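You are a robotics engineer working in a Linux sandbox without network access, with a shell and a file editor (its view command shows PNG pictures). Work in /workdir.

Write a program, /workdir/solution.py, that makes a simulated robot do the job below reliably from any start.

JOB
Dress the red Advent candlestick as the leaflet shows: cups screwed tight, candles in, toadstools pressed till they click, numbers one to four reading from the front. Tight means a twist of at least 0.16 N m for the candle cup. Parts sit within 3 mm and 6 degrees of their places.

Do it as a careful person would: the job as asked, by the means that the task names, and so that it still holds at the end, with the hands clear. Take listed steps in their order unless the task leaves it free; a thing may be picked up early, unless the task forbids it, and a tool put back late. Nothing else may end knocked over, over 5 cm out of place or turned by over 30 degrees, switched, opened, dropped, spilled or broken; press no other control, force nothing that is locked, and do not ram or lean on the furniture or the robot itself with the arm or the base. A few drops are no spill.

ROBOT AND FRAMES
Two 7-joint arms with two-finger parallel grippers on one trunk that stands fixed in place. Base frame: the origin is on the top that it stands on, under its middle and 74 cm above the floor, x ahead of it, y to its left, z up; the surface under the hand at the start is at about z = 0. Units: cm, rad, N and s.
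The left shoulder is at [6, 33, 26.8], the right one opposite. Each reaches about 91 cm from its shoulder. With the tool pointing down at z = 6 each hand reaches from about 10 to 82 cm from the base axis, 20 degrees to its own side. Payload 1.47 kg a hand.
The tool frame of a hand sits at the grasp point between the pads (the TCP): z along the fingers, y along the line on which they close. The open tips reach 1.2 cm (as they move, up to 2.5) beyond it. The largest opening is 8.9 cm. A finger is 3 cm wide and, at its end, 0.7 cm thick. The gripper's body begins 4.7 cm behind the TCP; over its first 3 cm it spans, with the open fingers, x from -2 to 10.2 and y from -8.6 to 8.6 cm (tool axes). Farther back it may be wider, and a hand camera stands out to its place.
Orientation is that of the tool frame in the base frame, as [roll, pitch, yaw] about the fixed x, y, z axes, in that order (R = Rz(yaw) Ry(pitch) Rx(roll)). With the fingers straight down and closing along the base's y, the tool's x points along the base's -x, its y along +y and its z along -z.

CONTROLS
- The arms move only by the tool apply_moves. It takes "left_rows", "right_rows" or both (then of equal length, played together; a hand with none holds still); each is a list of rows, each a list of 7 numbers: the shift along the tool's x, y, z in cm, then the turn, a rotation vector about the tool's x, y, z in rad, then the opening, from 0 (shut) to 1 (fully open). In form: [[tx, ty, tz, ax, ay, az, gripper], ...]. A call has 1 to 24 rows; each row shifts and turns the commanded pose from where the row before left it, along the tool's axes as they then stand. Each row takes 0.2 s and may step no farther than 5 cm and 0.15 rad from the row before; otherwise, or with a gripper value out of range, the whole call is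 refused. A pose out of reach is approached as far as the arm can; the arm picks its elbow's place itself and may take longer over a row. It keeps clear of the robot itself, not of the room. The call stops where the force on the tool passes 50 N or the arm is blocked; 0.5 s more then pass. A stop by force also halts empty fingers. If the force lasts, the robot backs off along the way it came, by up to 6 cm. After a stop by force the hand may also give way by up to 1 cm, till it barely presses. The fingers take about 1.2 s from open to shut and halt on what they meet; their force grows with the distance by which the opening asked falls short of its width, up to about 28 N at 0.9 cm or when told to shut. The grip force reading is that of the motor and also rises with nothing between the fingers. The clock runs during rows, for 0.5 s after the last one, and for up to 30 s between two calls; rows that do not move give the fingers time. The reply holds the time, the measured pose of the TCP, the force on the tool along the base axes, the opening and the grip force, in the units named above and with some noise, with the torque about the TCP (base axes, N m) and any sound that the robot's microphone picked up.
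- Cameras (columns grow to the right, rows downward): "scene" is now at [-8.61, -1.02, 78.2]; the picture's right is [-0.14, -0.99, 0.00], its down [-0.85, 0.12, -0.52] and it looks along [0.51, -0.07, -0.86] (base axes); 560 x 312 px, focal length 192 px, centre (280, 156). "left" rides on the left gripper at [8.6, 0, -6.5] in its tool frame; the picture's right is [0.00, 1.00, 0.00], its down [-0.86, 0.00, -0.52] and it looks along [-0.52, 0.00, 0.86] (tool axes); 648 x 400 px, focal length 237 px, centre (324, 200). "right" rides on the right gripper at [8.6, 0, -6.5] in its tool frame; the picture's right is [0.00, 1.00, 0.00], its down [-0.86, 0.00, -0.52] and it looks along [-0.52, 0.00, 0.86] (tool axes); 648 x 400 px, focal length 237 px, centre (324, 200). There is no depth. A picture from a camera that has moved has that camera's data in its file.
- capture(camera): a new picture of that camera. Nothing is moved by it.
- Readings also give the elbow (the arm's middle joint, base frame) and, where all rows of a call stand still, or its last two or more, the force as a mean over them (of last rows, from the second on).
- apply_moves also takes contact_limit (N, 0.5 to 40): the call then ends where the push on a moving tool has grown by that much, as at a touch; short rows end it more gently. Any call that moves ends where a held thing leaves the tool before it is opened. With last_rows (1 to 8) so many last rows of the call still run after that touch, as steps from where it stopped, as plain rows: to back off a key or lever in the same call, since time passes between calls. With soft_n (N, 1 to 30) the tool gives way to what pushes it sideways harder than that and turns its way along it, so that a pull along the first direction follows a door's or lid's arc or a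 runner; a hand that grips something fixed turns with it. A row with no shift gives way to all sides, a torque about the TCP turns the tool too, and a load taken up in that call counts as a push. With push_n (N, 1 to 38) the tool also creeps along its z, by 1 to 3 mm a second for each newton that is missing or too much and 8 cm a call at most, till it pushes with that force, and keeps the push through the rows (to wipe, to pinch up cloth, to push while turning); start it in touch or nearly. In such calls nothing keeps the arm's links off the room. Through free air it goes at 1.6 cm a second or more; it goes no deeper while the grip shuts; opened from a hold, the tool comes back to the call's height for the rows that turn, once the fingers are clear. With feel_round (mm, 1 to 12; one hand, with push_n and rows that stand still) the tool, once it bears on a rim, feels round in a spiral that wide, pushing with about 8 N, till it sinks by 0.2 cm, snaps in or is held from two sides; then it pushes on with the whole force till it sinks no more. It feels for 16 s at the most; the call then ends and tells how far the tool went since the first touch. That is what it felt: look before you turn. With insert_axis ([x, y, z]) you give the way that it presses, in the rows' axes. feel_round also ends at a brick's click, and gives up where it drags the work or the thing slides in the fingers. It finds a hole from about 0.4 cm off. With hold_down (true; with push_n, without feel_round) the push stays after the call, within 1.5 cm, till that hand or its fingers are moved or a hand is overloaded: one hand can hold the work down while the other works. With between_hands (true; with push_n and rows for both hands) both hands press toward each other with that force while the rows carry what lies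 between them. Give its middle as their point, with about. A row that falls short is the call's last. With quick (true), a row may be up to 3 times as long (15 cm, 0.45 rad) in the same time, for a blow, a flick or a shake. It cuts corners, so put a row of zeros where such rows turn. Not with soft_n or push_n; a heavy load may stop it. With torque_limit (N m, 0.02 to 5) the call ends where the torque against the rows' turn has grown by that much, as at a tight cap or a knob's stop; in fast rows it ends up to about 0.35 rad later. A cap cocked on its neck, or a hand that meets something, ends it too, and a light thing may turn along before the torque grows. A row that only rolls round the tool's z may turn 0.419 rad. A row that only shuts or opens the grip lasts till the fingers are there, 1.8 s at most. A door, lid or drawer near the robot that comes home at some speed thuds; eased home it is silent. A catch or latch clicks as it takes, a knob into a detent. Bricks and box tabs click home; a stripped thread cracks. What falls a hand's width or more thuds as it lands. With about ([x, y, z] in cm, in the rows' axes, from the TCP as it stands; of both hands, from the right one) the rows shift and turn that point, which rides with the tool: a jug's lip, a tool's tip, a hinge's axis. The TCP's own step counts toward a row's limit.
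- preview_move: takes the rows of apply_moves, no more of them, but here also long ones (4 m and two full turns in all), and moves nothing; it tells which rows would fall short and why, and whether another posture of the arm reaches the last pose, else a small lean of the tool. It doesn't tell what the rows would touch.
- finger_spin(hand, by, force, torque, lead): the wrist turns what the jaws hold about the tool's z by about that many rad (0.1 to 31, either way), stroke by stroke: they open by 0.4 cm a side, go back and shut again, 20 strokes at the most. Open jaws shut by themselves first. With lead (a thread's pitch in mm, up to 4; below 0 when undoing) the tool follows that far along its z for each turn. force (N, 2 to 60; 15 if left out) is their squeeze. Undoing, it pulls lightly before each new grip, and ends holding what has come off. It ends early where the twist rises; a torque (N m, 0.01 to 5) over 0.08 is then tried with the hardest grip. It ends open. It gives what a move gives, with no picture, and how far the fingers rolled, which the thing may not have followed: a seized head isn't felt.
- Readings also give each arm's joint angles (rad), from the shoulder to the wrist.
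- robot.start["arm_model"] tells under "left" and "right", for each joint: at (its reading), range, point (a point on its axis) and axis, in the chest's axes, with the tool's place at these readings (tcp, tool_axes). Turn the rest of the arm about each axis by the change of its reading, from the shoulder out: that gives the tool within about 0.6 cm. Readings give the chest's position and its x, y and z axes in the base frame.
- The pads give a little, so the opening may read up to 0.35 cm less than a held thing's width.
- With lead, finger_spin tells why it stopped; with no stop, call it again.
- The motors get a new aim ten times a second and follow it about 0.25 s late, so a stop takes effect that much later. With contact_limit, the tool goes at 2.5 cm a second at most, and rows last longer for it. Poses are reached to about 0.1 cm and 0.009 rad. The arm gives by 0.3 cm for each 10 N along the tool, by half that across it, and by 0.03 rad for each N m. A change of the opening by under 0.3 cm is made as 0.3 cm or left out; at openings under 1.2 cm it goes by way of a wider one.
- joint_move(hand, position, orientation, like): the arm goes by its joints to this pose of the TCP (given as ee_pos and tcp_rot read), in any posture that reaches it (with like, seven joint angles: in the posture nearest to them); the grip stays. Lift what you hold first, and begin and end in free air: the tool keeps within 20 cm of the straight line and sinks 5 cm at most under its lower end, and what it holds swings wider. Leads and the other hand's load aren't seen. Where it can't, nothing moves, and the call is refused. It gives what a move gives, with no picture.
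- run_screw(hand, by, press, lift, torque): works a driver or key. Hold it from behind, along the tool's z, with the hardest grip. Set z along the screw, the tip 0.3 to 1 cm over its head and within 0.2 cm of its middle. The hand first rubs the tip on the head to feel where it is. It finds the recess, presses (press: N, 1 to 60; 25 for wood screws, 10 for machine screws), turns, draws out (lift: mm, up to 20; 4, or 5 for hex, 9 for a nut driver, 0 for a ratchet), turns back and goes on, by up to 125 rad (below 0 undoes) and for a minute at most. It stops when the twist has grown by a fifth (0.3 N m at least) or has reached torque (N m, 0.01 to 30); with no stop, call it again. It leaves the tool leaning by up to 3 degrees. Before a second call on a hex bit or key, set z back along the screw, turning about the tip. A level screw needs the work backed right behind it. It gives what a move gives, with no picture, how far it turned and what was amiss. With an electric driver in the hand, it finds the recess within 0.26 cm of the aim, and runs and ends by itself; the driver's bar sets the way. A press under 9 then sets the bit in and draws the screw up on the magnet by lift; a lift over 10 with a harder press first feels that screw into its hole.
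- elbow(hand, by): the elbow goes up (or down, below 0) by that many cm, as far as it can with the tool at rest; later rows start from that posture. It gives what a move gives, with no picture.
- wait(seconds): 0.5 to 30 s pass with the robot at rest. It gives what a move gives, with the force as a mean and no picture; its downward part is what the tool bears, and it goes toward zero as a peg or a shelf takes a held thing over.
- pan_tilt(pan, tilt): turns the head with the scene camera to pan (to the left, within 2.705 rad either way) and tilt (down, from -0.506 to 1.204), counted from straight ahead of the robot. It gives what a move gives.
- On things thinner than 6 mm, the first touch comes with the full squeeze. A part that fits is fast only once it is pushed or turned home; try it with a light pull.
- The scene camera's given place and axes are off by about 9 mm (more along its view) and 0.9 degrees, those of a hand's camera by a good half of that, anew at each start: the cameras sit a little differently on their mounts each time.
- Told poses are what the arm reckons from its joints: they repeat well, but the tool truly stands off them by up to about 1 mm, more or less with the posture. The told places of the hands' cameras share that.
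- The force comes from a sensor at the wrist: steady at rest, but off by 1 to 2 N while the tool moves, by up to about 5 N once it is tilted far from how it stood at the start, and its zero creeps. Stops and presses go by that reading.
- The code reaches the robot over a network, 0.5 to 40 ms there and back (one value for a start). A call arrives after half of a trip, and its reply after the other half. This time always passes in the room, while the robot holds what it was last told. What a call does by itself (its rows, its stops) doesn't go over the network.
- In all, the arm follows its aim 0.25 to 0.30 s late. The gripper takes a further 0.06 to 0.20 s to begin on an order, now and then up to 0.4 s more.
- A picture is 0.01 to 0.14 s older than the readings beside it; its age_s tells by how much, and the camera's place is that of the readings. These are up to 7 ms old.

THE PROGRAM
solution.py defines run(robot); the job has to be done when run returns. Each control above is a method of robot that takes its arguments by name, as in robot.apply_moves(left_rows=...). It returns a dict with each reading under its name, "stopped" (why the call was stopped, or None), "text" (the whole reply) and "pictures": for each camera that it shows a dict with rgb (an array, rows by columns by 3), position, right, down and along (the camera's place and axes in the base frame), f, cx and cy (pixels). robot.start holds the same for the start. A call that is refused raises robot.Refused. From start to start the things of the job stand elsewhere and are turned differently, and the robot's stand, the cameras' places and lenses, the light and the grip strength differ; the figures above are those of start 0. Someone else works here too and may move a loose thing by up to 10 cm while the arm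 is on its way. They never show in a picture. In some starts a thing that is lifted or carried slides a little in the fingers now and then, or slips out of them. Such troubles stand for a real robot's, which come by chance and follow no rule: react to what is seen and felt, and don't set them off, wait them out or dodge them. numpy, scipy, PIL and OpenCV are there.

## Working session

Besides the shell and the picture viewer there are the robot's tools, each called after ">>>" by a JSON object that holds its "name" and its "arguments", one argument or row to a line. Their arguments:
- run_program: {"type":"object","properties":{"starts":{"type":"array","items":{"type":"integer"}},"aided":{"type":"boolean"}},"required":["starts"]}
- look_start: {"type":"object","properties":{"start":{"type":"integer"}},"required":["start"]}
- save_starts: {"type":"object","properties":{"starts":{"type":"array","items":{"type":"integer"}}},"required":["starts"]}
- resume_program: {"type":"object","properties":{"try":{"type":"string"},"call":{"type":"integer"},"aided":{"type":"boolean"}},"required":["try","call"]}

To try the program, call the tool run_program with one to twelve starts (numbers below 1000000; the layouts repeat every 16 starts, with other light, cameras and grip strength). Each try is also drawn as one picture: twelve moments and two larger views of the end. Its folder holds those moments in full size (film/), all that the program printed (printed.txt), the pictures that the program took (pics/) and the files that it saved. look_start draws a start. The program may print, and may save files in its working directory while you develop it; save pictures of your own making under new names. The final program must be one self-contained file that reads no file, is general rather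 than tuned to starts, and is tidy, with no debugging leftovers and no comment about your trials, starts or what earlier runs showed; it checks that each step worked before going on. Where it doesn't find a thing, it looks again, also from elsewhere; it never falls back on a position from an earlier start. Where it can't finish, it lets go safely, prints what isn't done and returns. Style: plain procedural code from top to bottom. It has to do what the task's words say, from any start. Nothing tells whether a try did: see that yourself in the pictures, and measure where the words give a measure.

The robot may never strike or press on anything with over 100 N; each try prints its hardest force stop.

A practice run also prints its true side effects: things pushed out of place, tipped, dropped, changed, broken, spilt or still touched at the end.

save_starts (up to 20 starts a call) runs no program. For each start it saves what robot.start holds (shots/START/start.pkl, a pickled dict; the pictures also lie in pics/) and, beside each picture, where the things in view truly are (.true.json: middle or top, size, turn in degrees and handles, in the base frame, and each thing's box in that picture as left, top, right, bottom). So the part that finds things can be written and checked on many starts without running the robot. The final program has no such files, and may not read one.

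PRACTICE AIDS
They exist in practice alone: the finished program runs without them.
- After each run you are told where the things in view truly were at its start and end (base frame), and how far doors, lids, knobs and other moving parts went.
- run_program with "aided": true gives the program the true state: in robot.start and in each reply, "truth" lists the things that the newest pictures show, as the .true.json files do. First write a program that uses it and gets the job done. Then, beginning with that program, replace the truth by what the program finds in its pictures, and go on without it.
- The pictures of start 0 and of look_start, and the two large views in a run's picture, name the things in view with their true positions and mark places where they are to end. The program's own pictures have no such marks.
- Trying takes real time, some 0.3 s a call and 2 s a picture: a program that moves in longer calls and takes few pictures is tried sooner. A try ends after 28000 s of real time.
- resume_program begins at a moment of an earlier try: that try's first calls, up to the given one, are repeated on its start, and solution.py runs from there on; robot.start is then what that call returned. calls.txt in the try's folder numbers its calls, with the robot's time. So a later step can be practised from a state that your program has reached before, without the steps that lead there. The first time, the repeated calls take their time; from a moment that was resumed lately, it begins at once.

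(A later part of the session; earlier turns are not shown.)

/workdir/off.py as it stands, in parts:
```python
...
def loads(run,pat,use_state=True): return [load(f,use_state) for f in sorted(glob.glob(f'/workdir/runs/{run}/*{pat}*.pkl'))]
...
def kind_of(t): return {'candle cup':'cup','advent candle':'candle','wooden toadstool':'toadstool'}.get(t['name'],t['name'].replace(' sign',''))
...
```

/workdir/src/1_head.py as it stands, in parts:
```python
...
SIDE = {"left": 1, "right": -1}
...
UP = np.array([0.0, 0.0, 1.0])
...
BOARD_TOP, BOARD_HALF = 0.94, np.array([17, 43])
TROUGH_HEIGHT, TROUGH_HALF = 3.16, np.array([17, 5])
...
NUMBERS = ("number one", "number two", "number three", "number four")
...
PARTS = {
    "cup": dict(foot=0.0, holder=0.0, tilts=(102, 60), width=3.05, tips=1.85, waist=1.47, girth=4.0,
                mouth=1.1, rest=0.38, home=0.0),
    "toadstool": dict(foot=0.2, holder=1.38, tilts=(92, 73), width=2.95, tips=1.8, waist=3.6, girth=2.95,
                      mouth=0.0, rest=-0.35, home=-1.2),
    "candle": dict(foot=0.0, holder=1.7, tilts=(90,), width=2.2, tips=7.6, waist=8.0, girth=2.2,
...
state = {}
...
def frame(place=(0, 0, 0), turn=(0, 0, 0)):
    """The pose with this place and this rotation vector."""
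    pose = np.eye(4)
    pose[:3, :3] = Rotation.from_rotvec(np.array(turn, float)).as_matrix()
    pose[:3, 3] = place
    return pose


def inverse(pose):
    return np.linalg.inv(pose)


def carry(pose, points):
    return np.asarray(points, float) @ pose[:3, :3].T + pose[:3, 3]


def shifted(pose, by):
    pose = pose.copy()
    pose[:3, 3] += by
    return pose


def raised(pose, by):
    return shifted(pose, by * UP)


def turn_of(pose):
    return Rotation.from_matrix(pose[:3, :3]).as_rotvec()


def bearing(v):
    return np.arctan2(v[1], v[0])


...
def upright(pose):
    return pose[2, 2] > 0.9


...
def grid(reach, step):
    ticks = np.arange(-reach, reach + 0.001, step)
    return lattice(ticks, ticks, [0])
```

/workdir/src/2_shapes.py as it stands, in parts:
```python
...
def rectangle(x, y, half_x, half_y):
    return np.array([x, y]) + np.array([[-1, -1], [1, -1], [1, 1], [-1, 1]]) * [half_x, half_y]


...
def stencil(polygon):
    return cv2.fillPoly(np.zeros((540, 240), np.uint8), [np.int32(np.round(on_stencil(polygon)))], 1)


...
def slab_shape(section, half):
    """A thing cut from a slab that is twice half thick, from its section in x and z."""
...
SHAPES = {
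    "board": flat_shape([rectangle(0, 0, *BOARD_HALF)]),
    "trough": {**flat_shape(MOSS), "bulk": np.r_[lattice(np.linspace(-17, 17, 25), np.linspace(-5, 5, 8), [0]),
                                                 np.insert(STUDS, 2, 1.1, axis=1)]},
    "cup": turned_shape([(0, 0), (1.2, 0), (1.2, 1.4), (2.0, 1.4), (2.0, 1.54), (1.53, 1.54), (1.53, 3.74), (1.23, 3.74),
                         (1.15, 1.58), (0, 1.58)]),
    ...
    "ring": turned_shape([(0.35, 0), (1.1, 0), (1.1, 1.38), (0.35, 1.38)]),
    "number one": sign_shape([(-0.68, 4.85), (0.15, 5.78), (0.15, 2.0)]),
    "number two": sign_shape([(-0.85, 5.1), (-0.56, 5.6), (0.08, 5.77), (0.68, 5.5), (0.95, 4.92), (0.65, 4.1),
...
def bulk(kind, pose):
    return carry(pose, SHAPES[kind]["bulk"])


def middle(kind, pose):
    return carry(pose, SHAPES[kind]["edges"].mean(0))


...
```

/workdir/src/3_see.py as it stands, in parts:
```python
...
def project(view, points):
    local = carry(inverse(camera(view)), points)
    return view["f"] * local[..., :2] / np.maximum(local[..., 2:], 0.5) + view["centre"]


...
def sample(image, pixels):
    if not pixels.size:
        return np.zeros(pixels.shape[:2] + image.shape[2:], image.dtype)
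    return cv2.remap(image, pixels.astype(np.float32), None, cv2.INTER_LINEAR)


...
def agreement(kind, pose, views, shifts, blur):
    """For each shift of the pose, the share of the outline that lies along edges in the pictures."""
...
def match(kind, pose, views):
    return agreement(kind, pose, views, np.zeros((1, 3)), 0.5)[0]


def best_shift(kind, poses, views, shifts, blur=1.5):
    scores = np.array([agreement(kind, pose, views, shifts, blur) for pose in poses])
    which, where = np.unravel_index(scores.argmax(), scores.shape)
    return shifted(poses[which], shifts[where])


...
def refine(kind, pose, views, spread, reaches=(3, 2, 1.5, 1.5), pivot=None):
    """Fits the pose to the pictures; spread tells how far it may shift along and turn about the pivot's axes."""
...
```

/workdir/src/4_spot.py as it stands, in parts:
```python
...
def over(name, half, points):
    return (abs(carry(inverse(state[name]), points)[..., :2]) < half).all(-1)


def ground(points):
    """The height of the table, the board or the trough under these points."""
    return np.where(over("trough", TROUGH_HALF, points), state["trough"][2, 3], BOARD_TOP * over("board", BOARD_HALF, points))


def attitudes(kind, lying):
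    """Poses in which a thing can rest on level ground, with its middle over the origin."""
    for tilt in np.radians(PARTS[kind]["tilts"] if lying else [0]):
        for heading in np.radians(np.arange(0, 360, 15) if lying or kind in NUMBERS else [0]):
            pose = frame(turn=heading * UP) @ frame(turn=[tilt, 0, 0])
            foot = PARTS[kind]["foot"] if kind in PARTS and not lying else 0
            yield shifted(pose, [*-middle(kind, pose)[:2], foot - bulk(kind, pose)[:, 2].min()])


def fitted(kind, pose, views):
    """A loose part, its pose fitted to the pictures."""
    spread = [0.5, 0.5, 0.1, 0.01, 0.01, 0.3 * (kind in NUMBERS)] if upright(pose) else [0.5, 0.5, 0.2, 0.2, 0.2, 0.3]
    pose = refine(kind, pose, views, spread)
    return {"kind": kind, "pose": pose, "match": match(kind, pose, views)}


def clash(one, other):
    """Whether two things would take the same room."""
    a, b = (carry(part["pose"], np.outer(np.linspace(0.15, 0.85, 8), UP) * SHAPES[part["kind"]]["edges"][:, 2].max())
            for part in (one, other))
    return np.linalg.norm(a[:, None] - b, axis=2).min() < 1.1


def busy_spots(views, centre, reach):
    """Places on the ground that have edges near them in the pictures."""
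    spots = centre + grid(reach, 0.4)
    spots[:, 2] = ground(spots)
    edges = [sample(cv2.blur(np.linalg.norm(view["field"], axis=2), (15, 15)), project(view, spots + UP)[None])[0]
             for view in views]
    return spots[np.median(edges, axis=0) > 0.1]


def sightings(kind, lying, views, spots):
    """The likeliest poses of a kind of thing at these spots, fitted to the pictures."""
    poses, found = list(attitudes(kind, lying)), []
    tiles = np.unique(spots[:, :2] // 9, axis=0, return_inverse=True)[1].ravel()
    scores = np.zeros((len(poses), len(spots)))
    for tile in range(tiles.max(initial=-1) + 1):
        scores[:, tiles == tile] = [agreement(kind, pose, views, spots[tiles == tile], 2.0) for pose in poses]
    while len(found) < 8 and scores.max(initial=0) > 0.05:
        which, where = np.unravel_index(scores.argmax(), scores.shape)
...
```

View /workdir/v/a.png

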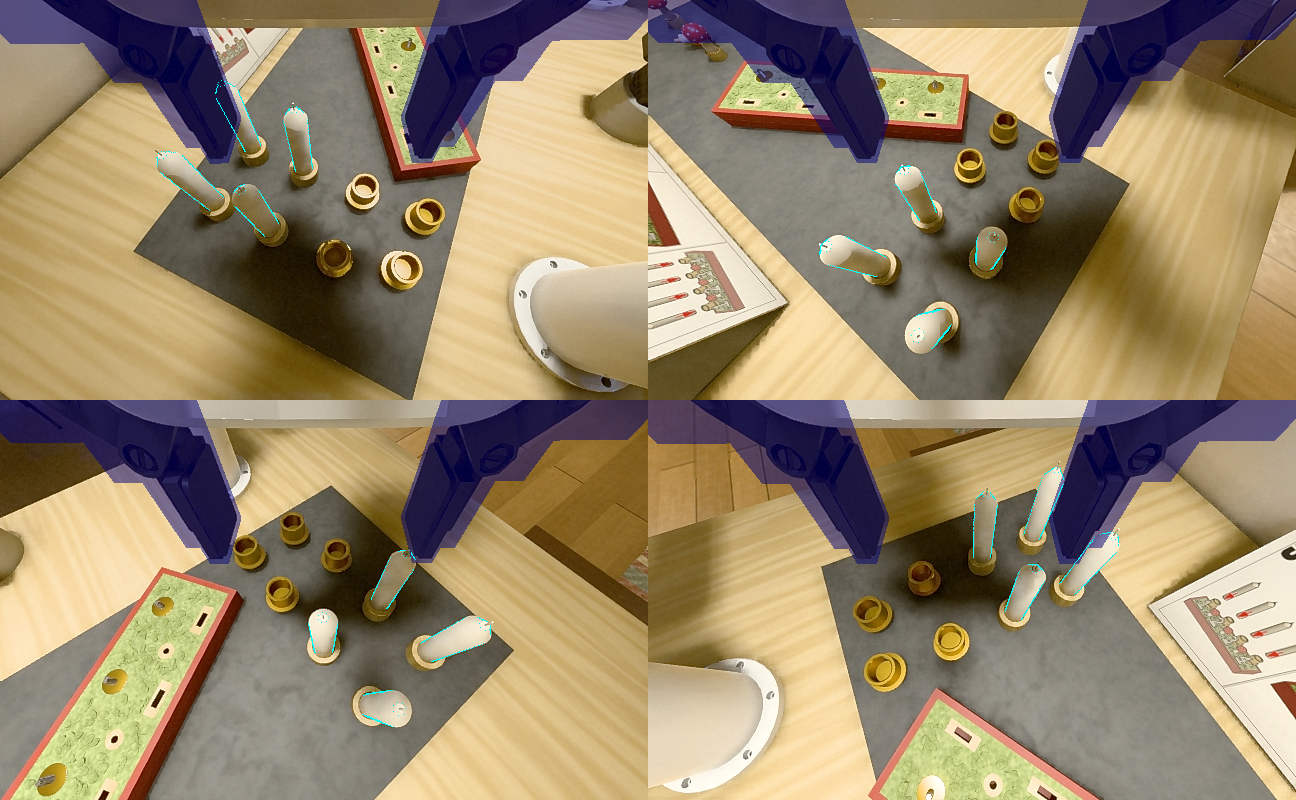

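```bash
cd /workdir && python - <<'EOF'
s=open('src/2_shapes.py').read()
s=s.replace('''    "number one": sign_shape''','''    "block": slab_shape(stencil(rectangle(0, 0.6, 2.05, 0.6)), 1.2),
    "number one": sign_shape''')
open('src/2_shapes.py','w').write(s)
s=open('src/4_spot.py').read()
a=s.index('def attitudes(')
s=s[:a]+'''def attitudes(kind, lying):
    """Poses in which a thing can rest on level ground, with its middle over the origin."""
    headings = np.arange(0, 360 if lying else 180 if kind == "block" else 1, 15)
    for tilt in PARTS[kind]["tilts"] if lying else [0]:
        for heading in headings:
            pose = frame(turn=np.radians(heading) * UP) @ frame(turn=[np.radians(tilt), 0, 0])
            foot = PARTS[kind]["foot"] if kind in PARTS and not lying else 0
            yield shifted(pose, [*-middle(kind, pose)[:2], foot - bulk(kind, pose)[:, 2].min()])


def fitted(kind, pose, views, reach=0.8):
    """A thing near this pose, fitted to the pictures."""
    spread = [0.5, 0.5, 0.1, 0.01, 0.01, 0.3 * ("half" in SHAPES[kind])] if upright(pose) else [0.5, 0.5, 0.2, 0.2, 0.2, 0.3]
    pose = refine(kind, best_shift(kind, [pose], views, grid(reach, 0.2), 1.0), views, spread)
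    return {"kind": kind, "pose": pose, "match": match(kind, pose, views)}


def clash(one, other):
    """Whether two things would take the same room."""
    a, b = (carry(part["pose"], np.outer(np.linspace(0.15, 0.85, 8), UP) * SHAPES[part["kind"]]["edges"][:, 2].max())
            for part in (one, other))
    return np.linalg.norm(a[:, None] - b, axis=2).min() < 1.1


def busy_spots(views, centre, reach):
    """Places on the ground that have edges near them in the pictures."""
    spots = centre + grid(reach, 0.4)
    spots[:, 2] = ground(spots)
    edges = [sample(cv2.blur(np.linalg.norm(view["field"], axis=2), (21, 21)), project(view, spots + UP)[None])[0]
             for view in views]
    return spots[np.median(edges, axis=0) > 0.2]


def sightings(kind, lying, views, spots):
    """The likeliest poses of a kind of thing at these spots."""
    poses, found = list(attitudes(kind, lying)), []
    tiles = np.unique(spots[:, :2] // (9 if len(poses) > 1 else 4), axis=0, return_inverse=True)[1].ravel()
    scores = np.zeros((len(poses), len(spots)))
    for tile in np.unique(tiles):
        scores[:, tiles == tile] = [agreement(kind, pose, views, spots[tiles == tile], 1.5) for pose in poses]
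    while len(found) < 10 and scores.max(initial=0) > 0.1:
        which, where = np.unravel_index(scores.argmax(), scores.shape)
        found.append(fitted(kind, shifted(poses[which], spots[where]), views))
        alike = [np.linalg.norm(turn_of(inverse(poses[which]) @ pose)) < 1 for pose in poses]
        scores[np.ix_(alike, np.linalg.norm(spots - spots[where], axis=1) < 2)] = 0
    return found
'''
open('src/4_spot.py','w').write(s)
EOF
cat > t4.py <<'EOF'
from off import *
import itertools
for run in sys.argv[1:]:
  for h in ('left','right'):
    vs=loads(run,'survey_'+h)
    c=carry(state['board'],[0,29*SIDE[h],0]); t0=time.time()
    spots=busy_spots(vs,c,22); n=len(spots); spots=spots[over('board',BOARD_HALF,spots)&~over('trough',TROUGH_HALF,spots)]; print(run,h,n,len(spots))
    truth={}
    for v in vs:
        for t in v['truth']: truth[(t['name'],tuple(t['centre']))]=t
    truth=list(truth.values())
    for kind,lying in ([('cup',0),('candle',0)] if h=='left' else [('toadstool',0),('block',0),('ring',0),('toadstool',1)]):
        t0=time.time(); f=sightings(kind,lying,vs,spots); f.sort(key=lambda p:-p['match'])
        g=[]
        for p in f:
            if not any(clash(p,q) for q in g): g.append(p)
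        s=''
        for p in g[:5]:
            m=middle(kind,p['pose']); t=min(truth,key=lambda t:np.linalg.norm(m[:2]-t['centre'][:2])); d=np.linalg.norm(m[:2]-t['centre'][:2])
            s+=f" {p['match']:.2f}:{kind_of(t)[-3:]}{'L' if t['tilt']>30 else ''}@{d:.1f}"
        print(' ',kind,lying,f'{time.time()-t0:.0f}s',s)
        if kind=='block':
            for p in g[:4]:
                t=min(truth,key=lambda t:np.linalg.norm(p['pose'][:2,3]-t['centre'][:2]))
                b=p['pose']
                if abs((np.degrees(bearing(b[:3,0]))-t['yaw']+180)%360-180)>90: b=b@frame(turn=np.pi*UP)
                print('     ',t['name'],np.array([[fitted(k,raised(b,.2)@frame(turn=a*UP),vs,0)['match'] for k in NUMBERS] for a in (0,np.pi)]).ravel())
EOF
python t4.py 010_start16 010_start17 010_start20 010_start25 010_start27 010_start31
```

```text
010_start16 left 9015 5526
  cup 0 1s  0.81:cup@0.1 0.80:cup@0.1 0.76:cup@0.1 0.74:cup@0.0 0.49:dle@0.4
  candle 0 1s  0.82:dle@0.0 0.69:dle@0.1 0.69:dle@0.1 0.65:dle@0.0 0.37:dle@2.2
010_start16 right 7787 4902
  toadstool 0 0s  0.63:ool@0.1 0.59:ool@0.1 0.23:oolL@4.7 0.21:oolL@0.8 0.20:ool@3.1
  block 0 1s  0.62:two@0.0 0.60:ree@0.0 0.58:our@0.0 0.53:one@0.0 0.30:oolL@4.2
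      number two sign [0.07 0.32 0.19 0.03 0.06 0.19 0.2  0.02]
      number three sign [0.13 0.26 0.34 0.13 0.1  0.28 0.2  0.05]
      number four sign [0.28 0.26 0.23 0.43 0.25 0.24 0.25 0.25]
      number one sign [0.51 0.38 0.33 0.32 0.36 0.35 0.33 0.27]
  ring 0 0s  0.78:oolL@4.3 0.37:ool@0.3 0.32:ool@1.1 0.30:ool@1.0 0.24:our@1.1
  toadstool 1 5s  0.55:oolL@0.1 0.39:oolL@3.7 0.31:oolL@5.6 0.30:ool@8.1 0.29:ool@14.0
010_start17 left 9560 5606
  cup 0 1s  0.83:cup@0.0 0.80:cup@0.1 0.77:cup@0.0 0.73:cup@0.1 0.47:dle@0.4
  candle 0 1s  0.78:dle@0.1 0.75:dle@0.0 0.71:dle@0.0 0.70:dle@0.1 0.33:dle@2.4
010_start17 right 6914 4444
  toadstool 0 0s  0.69:ool@0.1 0.65:ool@0.0 0.20:our@0.9 0.20:ool@3.2 0.19:ree@3.9
  block 0 1s  0.65:two@0.0 0.64:ree@0.1 0.63:our@0.1 0.59:one@0.0 0.46:ool@11.9
      number two sign [0.11 0.39 0.22 0.08 0.08 0.23 0.24 0.05]
      number three sign [0.11 0.28 0.39 0.13 0.09 0.27 0.17 0.04]
      number four sign [0.17 0.14 0.14 0.36 0.16 0.13 0.15 0.16]
      number one sign [0.46 0.32 0.24 0.29 0.25 0.25 0.25 0.12]
  ring 0 0s  0.69:oolL@2.0 0.40:ool@0.2 0.34:ool@0.3 0.25:one@1.0 0.22:our@1.1
  toadstool 1 5s  0.52:oolL@0.2 0.31:ool@12.1 0.27:one@0.9 0.27:oolL@1.2 0.26:ool@14.7
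010_start20 left 9679 6092
  cup 0 1s  0.83:cup@0.0 0.78:cup@0.1 0.78:cup@0.1 0.69:cup@0.1 0.43:dle@0.2
  candle 0 1s  0.72:dle@0.1 0.72:dle@0.1 0.68:dle@0.2 0.67:dle@0.0 0.34:dle@2.2
010_start20 right 7620 4806
  toadstool 0 0s  0.68:ool@0.0 0.65:ool@0.0 0.32:oolL@2.6 0.18:ree@3.9 0.17:oolL@1.1
  block 0 1s  0.62:ree@0.1 0.61:two@0.1 0.60:our@0.1 0.59:one@0.0 0.30:ree@1.1
      number three sign [0.13 0.28 0.37 0.2  0.12 0.25 0.23 0.06]
      number two sign [0.18 0.4  0.27 0.07 0.13 0.29 0.26 0.1 ]
      number four sign [0.2  0.19 0.15 0.38 0.2  0.15 0.19 0.2 ]
      number one sign [0.52 0.39 0.3  0.34 0.33 0.33 0.32 0.2 ]
  ring 0 0s  0.73:oolL@2.9 0.38:ool@0.2 0.37:oolL@1.9 0.36:ool@0.1 0.34:our@0.7
  toadstool 1 5s  0.37:oolL@0.2 0.30:oolL@4.3 0.29:ree@0.8 0.27:oolL@4.0 0.27:oolL@1.9
010_start25 left 7784 4722
  cup 0 1s  0.80:cup@0.1 0.77:cup@0.0 0.74:cup@0.0 0.64:cup@0.0 0.44:dle@0.4
  candle 0 1s  0.74:dle@0.1 0.71:dle@0.1 0.69:dle@0.0 0.68:dle@0.0 0.38:dle@2.2
010_start25 right 7502 4812
  toadstool 0 0s  0.70:ool@0.1 0.69:ool@0.1 0.20:oolL@1.4 0.19:our@1.1 0.18:ree@1.6
  block 0 1s  0.66:our@0.1 0.66:ree@0.2 0.65:two@0.2 0.64:one@0.1 0.32:ree@1.4
      number four sign [0.19 0.22 0.17 0.4  0.14 0.17 0.18 0.18]
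      number three sign [0.14 0.3  0.4  0.17 0.14 0.32 0.21 0.05]
      number two sign [0.13 0.43 0.25 0.09 0.09 0.29 0.27 0.06]
      number one sign [0.5  0.32 0.24 0.22 0.3  0.25 0.27 0.16]
  ring 0 0s  0.77:oolL@2.7 0.43:ool@0.1 0.41:ool@0.2 0.30:oolL@0.4 0.24:our@1.0
  toadstool 1 5s  0.65:oolL@0.2 0.31:oolL@2.1 0.30:oolL@4.0 0.29:oolL@2.2 0.25:one@0.9
010_start27 left 8681 5510
  cup 0 1s  0.84:cup@0.2 0.83:cup@0.2 0.79:cup@0.2 0.68:cup@0.2 0.46:dle@0.3
  candle 0 1s  0.77:dle@0.2 0.70:dle@0.2 0.65:dle@0.1 0.64:dle@0.1 0.36:dle@1.9
010_start27 right 8296 4732
  toadstool 0 0s  0.69:ool@0.0 0.60:ool@0.1 0.25:oolL@4.6 0.20:oolL@3.7 0.19:oolL@0.8
  block 0 1s  0.65:ree@0.1 0.62:our@0.1 0.62:two@0.1 0.59:one@0.0 0.34:ree@1.2
      number three sign [0.14 0.29 0.37 0.16 0.12 0.29 0.21 0.08]
      number four sign [0.17 0.2  0.18 0.39 0.17 0.16 0.18 0.19]
      number two sign [0.1  0.38 0.24 0.04 0.06 0.25 0.23 0.05]
      number one sign [0.49 0.33 0.27 0.27 0.28 0.25 0.27 0.15]
  ring 0 0s  0.71:oolL@4.9 0.46:ool@0.2 0.30:ool@0.2 0.26:our@0.3 0.24:one@1.0
  toadstool 1 5s  0.54:oolL@0.2 0.37:ool@5.7 0.32:oolL@5.4 0.29:oolL@3.7 0.29:ugh@4.6
010_start31 left 8444 5143
  cup 0 1s  0.83:cup@0.1 0.79:cup@0.0 0.79:cup@0.1 0.70:cup@0.1 0.43:dle@0.5
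  candle 0 1s  0.78:dle@0.1 0.72:dle@0.1 0.68:dle@0.0 0.67:dle@0.1 0.34:dle@1.6
010_start31 right 10403 6564
  toadstool 0 0s  0.73:ool@0.1 0.71:ool@0.1 0.67:ool@0.1 0.21:ool@3.1 0.20:one@2.0
  block 0 2s  0.66:ree@0.1 0.64:our@0.0 0.64:two@0.0 0.55:one@0.1 0.36:ree@1.2
      number three sign [0.17 0.31 0.41 0.2  0.13 0.31 0.22 0.09]
      number four sign [0.22 0.23 0.19 0.44 0.21 0.2  0.22 0.22]
      number two sign [0.12 0.44 0.25 0.1  0.13 0.27 0.26 0.04]
      number one sign [0.53 0.35 0.26 0.29 0.31 0.29 0.28 0.19]
  ring 0 0s  0.42:ool@0.1 0.38:ool@0.2 0.38:ool@0.2 0.26:our@1.1 0.25:ree@1.3
  toadstool 1 6s  0.28:ree@0.7 0.26:two@13.2 0.25:ugh@11.4 0.24:our@0.8 0.23:two@8.8
```

```bash
cd /workdir && ls src_old; sed -n '/^def run/,$p' runs/007_start0/solution.py | cut -c1-220 | head -60; cut -c1-260 runs/007_start0/log.txt 2>/dev/null | head -50 || cut -c1-260 runs/007_start0/printed.txt | head -50; grep -h -i "spin" runs/00[3-7]*/printed.txt runs/00[3-7]*/calls.txt | cut -c1-420 | head
```

```text
a_head.py
b_move.py
c_shapes.py
d_see.py
dev.py
probe.py
def run(robot):
    init(robot); h='right'; S['grip'][h]=0; t0=time.time()
    print(robot.preview_move(right_rows=[[0,0,0,0,0,0,0]])['text'])
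    print(robot.preview_move(right_rows=[[0,0,-100,0,0,0,0]]))
    brief(go2(h,tr(0,-1.2,3),-135,step=0.3,contact_limit=3),h)
    p0,R0=pose(h)
    for f in (3,5,7,9,11,14,17,20,24,28):
        p,R=pose(h); e=R.T@((p0-p)*[1,1,0])
        d=call('apply_moves',right_rows=[[e[0],e[1],0,0,0,0,0]]+[[0]*7]*3,push_n=f); brief(d,h)
        if 'click' in d['text']: break
    truth('toad'); brief(still(h),h)
    grip(h,0.5); go2(h,p0+[0,0,6],-135); truth('toad')
    # second one: seat lightly, let go, press with shut fingertips
    go2(h,[40.5,-36.5,12],-135,g=0.55); go2(h,[40.5,-36.5,6.3],-135); grip(h,0); go2(h,[40.5,-36.5,12],-135)
    p=tr(8.4,-1.2,6); go2(h,p+[0,0,4],-135); go2(h,p,-135); fine(h,p,down(-135))
    brief(go2(h,tr(8.4,-1.2,3),-135,step=0.3,contact_limit=3),h)
    grip(h,0.5); go2(h,p+[0,0,3],-135); truth('toad'); grip(h,0.0)
    brief(go2(h,tr(8.4,-1.2,5),-135,step=0.3,contact_limit=3),h)
    for f in (3,5,7,9,11,14,17,20,24,28):
        d=still(h,4,push_n=f); brief(d,h)
        if 'click' in d['text']: break
    go2(h,p+[0,0,5],-135); truth('toad')
    # drag the trough by a stud
    p=tr(4.2,2,2.7); go2(h,p+[0,0,8],-135,g=0.25); go2(h,p,-135); brief(grip(h,0),h)
    brief(go2(h,p+[0,4,0],-135,step=0.5),h); brief(go2(h,p+[0,9,0],-135,step=0.5),h); grip(h,.25); go2(h,p+[0,9,15],-135); truth('trough')
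    print(S['w'],time.time()-t0)
54 138.7 s finger_spin
59 152.4 s finger_spin
54 138.7 s finger_spin
59 152.4 s finger_spin
54 138.7 s finger_spin
59 152.4 s finger_spin
```

```bash
cd /workdir; ls runs/007_start0 runs/005_start0 runs/006_start0 | head -40; tail -n 32 runs/007_start0/printed.txt | cut -c1-230; grep -h -i -m4 "roll\|twist" runs/00[3-6]*/printed.txt | cut -c1-500
```

```text
runs/005_start0:
calls.txt
cup_above.pkl
cup_above.png
cup_done.pkl
cup_done.png
cup_grip.pkl
cup_grip.png
cup_open.pkl
cup_open.png
cup_over.pkl
cup_over.png
cup_own.pkl
cup_own.png
cup_side.pkl
cup_side.png
cup_spun.pkl
cup_spun.png
cup_spun2.pkl
cup_spun2.png
cup_touch.pkl
cup_touch.png
film
film.png
pics
printed.txt
solution.py

runs/006_start0:
calls.txt
cand_above.pkl
cand_above.png
cand_done.pkl
cand_done.png
cand_grip.pkl
cand_grip.png
cand_open.pkl
cand_open.png
cand_over.pkl
cand_over.png
    T wooden toadstool [34.4, -7.0, 5.4] -46.0 3 [2.9, 8.0]
    T wooden toadstool [40.5, -36.5, 3.6] -90.0 0 [1.1, 6.1]
    T wooden toadstool [37.1, -45.9, 2.4] -142.0 92 [0.5, 4.3]
  t 227.2 [34.43, -7.04, 7.84] [-3.14, -0.016, 0.78] F [-1.9, -2.2, 25.3] M [-0.02, -0.02, 0.0] open 2.96 gf 27.7 | 
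    T wooden toadstool [34.4, -7.1, 5.4] -46.0 1 [2.9, 8.0]
    T wooden toadstool [40.5, -36.5, 3.6] -90.0 0 [1.1, 6.1]
    T wooden toadstool [37.1, -45.9, 2.4] -142.0 92 [0.5, 4.3]
STOPPED stopped in row 6 (right hand): the force on the tool changed by as much as was asked; the commanded pose now lies on the row's line, as far along as the tool got
  t 242.7 [28.39, -1.2, 8.93] [3.14, 0.0, 0.786] F [0.1, 0.1, -0.3] M [0.01, 0.01, 0.01] open 2.88 gf 27.9 | stopped in row 6 (right hand): the force on the tool changed by as much as was asked; the commanded pose now lies on the 
    T wooden toadstool [34.4, -7.1, 5.4] -46.0 1 [2.9, 8.0]
    T wooden toadstool [28.4, -1.2, 6.3] -90.0 1 [3.8, 8.8]
    T wooden toadstool [37.1, -45.9, 2.4] -142.0 92 [0.5, 4.3]
STOPPED stopped in row 9 (right hand): the force on the tool changed by as much as was asked; the commanded pose now lies on the row's line, as far along as the tool got
  t 249.2 [28.42, -1.16, 11.21] [3.14, 0.0, 0.785] F [0.2, 0.1, 0.4] M [-0.03, 0.02, 0.01] open 0.0 gf 21.7 | stopped in row 9 (right hand): the force on the tool changed by as much as was asked; the commanded pose now lies on the
  t 250.6 [28.51, -1.1, 11.14] [-3.138, -0.002, 0.786] F [0.7, -0.4, 4.1] M [-0.01, 0.07, 0.01] open 0.0 gf 21.8 | 
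  t 251.9 [28.49, -1.07, 11.12] [-3.136, -0.002, 0.784] F [0.6, -0.2, 5.4] M [-0.03, 0.03, 0.01] open 0.0 gf 21.7 | 
  t 253.3 [28.51, -1.06, 10.95] [-3.136, -0.002, 0.784] F [0.1, -0.5, 5.6] M [-0.01, 0.0, 0.01] open 0.0 gf 21.9 | 
  t 254.7 [28.53, -1.04, 10.92] [-3.136, -0.003, 0.786] F [0.0, -0.1, 8.4] M [-0.04, -0.02, 0.01] open 0.0 gf 22.2 | 
  t 256.0 [28.59, -0.97, 10.84] [-3.136, -0.006, 0.786] F [-0.1, 0.2, 11.0] M [-0.1, -0.01, 0.0] open 0.0 gf 22.0 | 
  t 257.4 [28.66, -0.86, 10.8] [-3.136, -0.009, 0.784] F [0.4, 0.2, 13.8] M [-0.08, -0.05, 0.01] open 0.0 gf 22.4 | 
  t 258.7 [28.68, -0.87, 10.71] [-3.136, -0.009, 0.784] F [0.0, -0.8, 17.0] M [-0.1, 0.0, 0.01] open 0.0 gf 21.9 | 
  t 260.1 [28.64, -0.95, 10.37] [-3.136, -0.007, 0.784] F [-0.6, -2.2, 16.1] M [-0.13, 0.04, 0.01] open 0.0 gf 21.6 | heard: snap
  t 261.5 [28.65, -0.94, 10.37] [-3.136, -0.005, 0.783] F [-2.8, -5.3, 24.3] M [-0.2, 0.13, 0.01] open 0.0 gf 22.2 | 
  t 262.8 [28.68, -0.93, 10.37] [-3.136, -0.005, 0.783] F [-3.7, -7.1, 28.7] M [-0.26, 0.15, 0.02] open 0.0 gf 22.1 | 
    T wooden toadstool [34.4, -7.1, 5.4] -46.0 1 [2.9, 8.0]
    T wooden toadstool [28.4, -1.1, 5.4] -89.0 1 [2.9, 8.0]
    T wooden toadstool [37.1, -45.9, 2.4] -142.0 92 [0.5, 4.3]
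  t 267.1 [29.14, -6.42, 6.82] [-3.138, -0.002, 0.785] F [-0.5, 0.8, 0.7] M [-0.01, -0.01, 0.0] open 0.56 gf 27.1 | 
  t 269.4 [29.18, -2.78, 6.84] [3.133, 0.004, 0.784] F [1.3, -8.3, 5.8] M [-0.13, -0.05, 0.02] open 0.56 gf 27.6 | 
  t 272.2 [29.03, 2.52, 6.79] [3.14, 0.009, 0.784] F [0.0, -9.4, 5.1] M [-0.21, -0.04, 0.0] open 0.56 gf 27.2 | 
    T candle trough [32.9, 0.0, 3.1] 123.0 0 [0.9, 5.2]
{'apply_moves': [43, 99.13577914237976, 64.30000000000001]} 101.51797533035278
  t 138.7 [40.94, -18.37, 8.83] [-3.141, 0.019, -2.065] F [0.2, 0.1, 0.2] M [-0.02, 0.02, 0.01] open 4.56 gf 0.1 | fingers rolled: 18.483 / strokes: 8 / stopped: the twist at the wrist rose to the torque asked for
  t 152.4 [40.96, -18.32, 8.81] [3.14, 0.019, -2.098] F [0.2, -0.2, 0.0] M [0.02, 0.02, 0.01] open 4.56 gf 0.2 | fingers rolled: 0.017 / strokes: 2 / stopped: the twist at the wrist rose to the torque asked for
```

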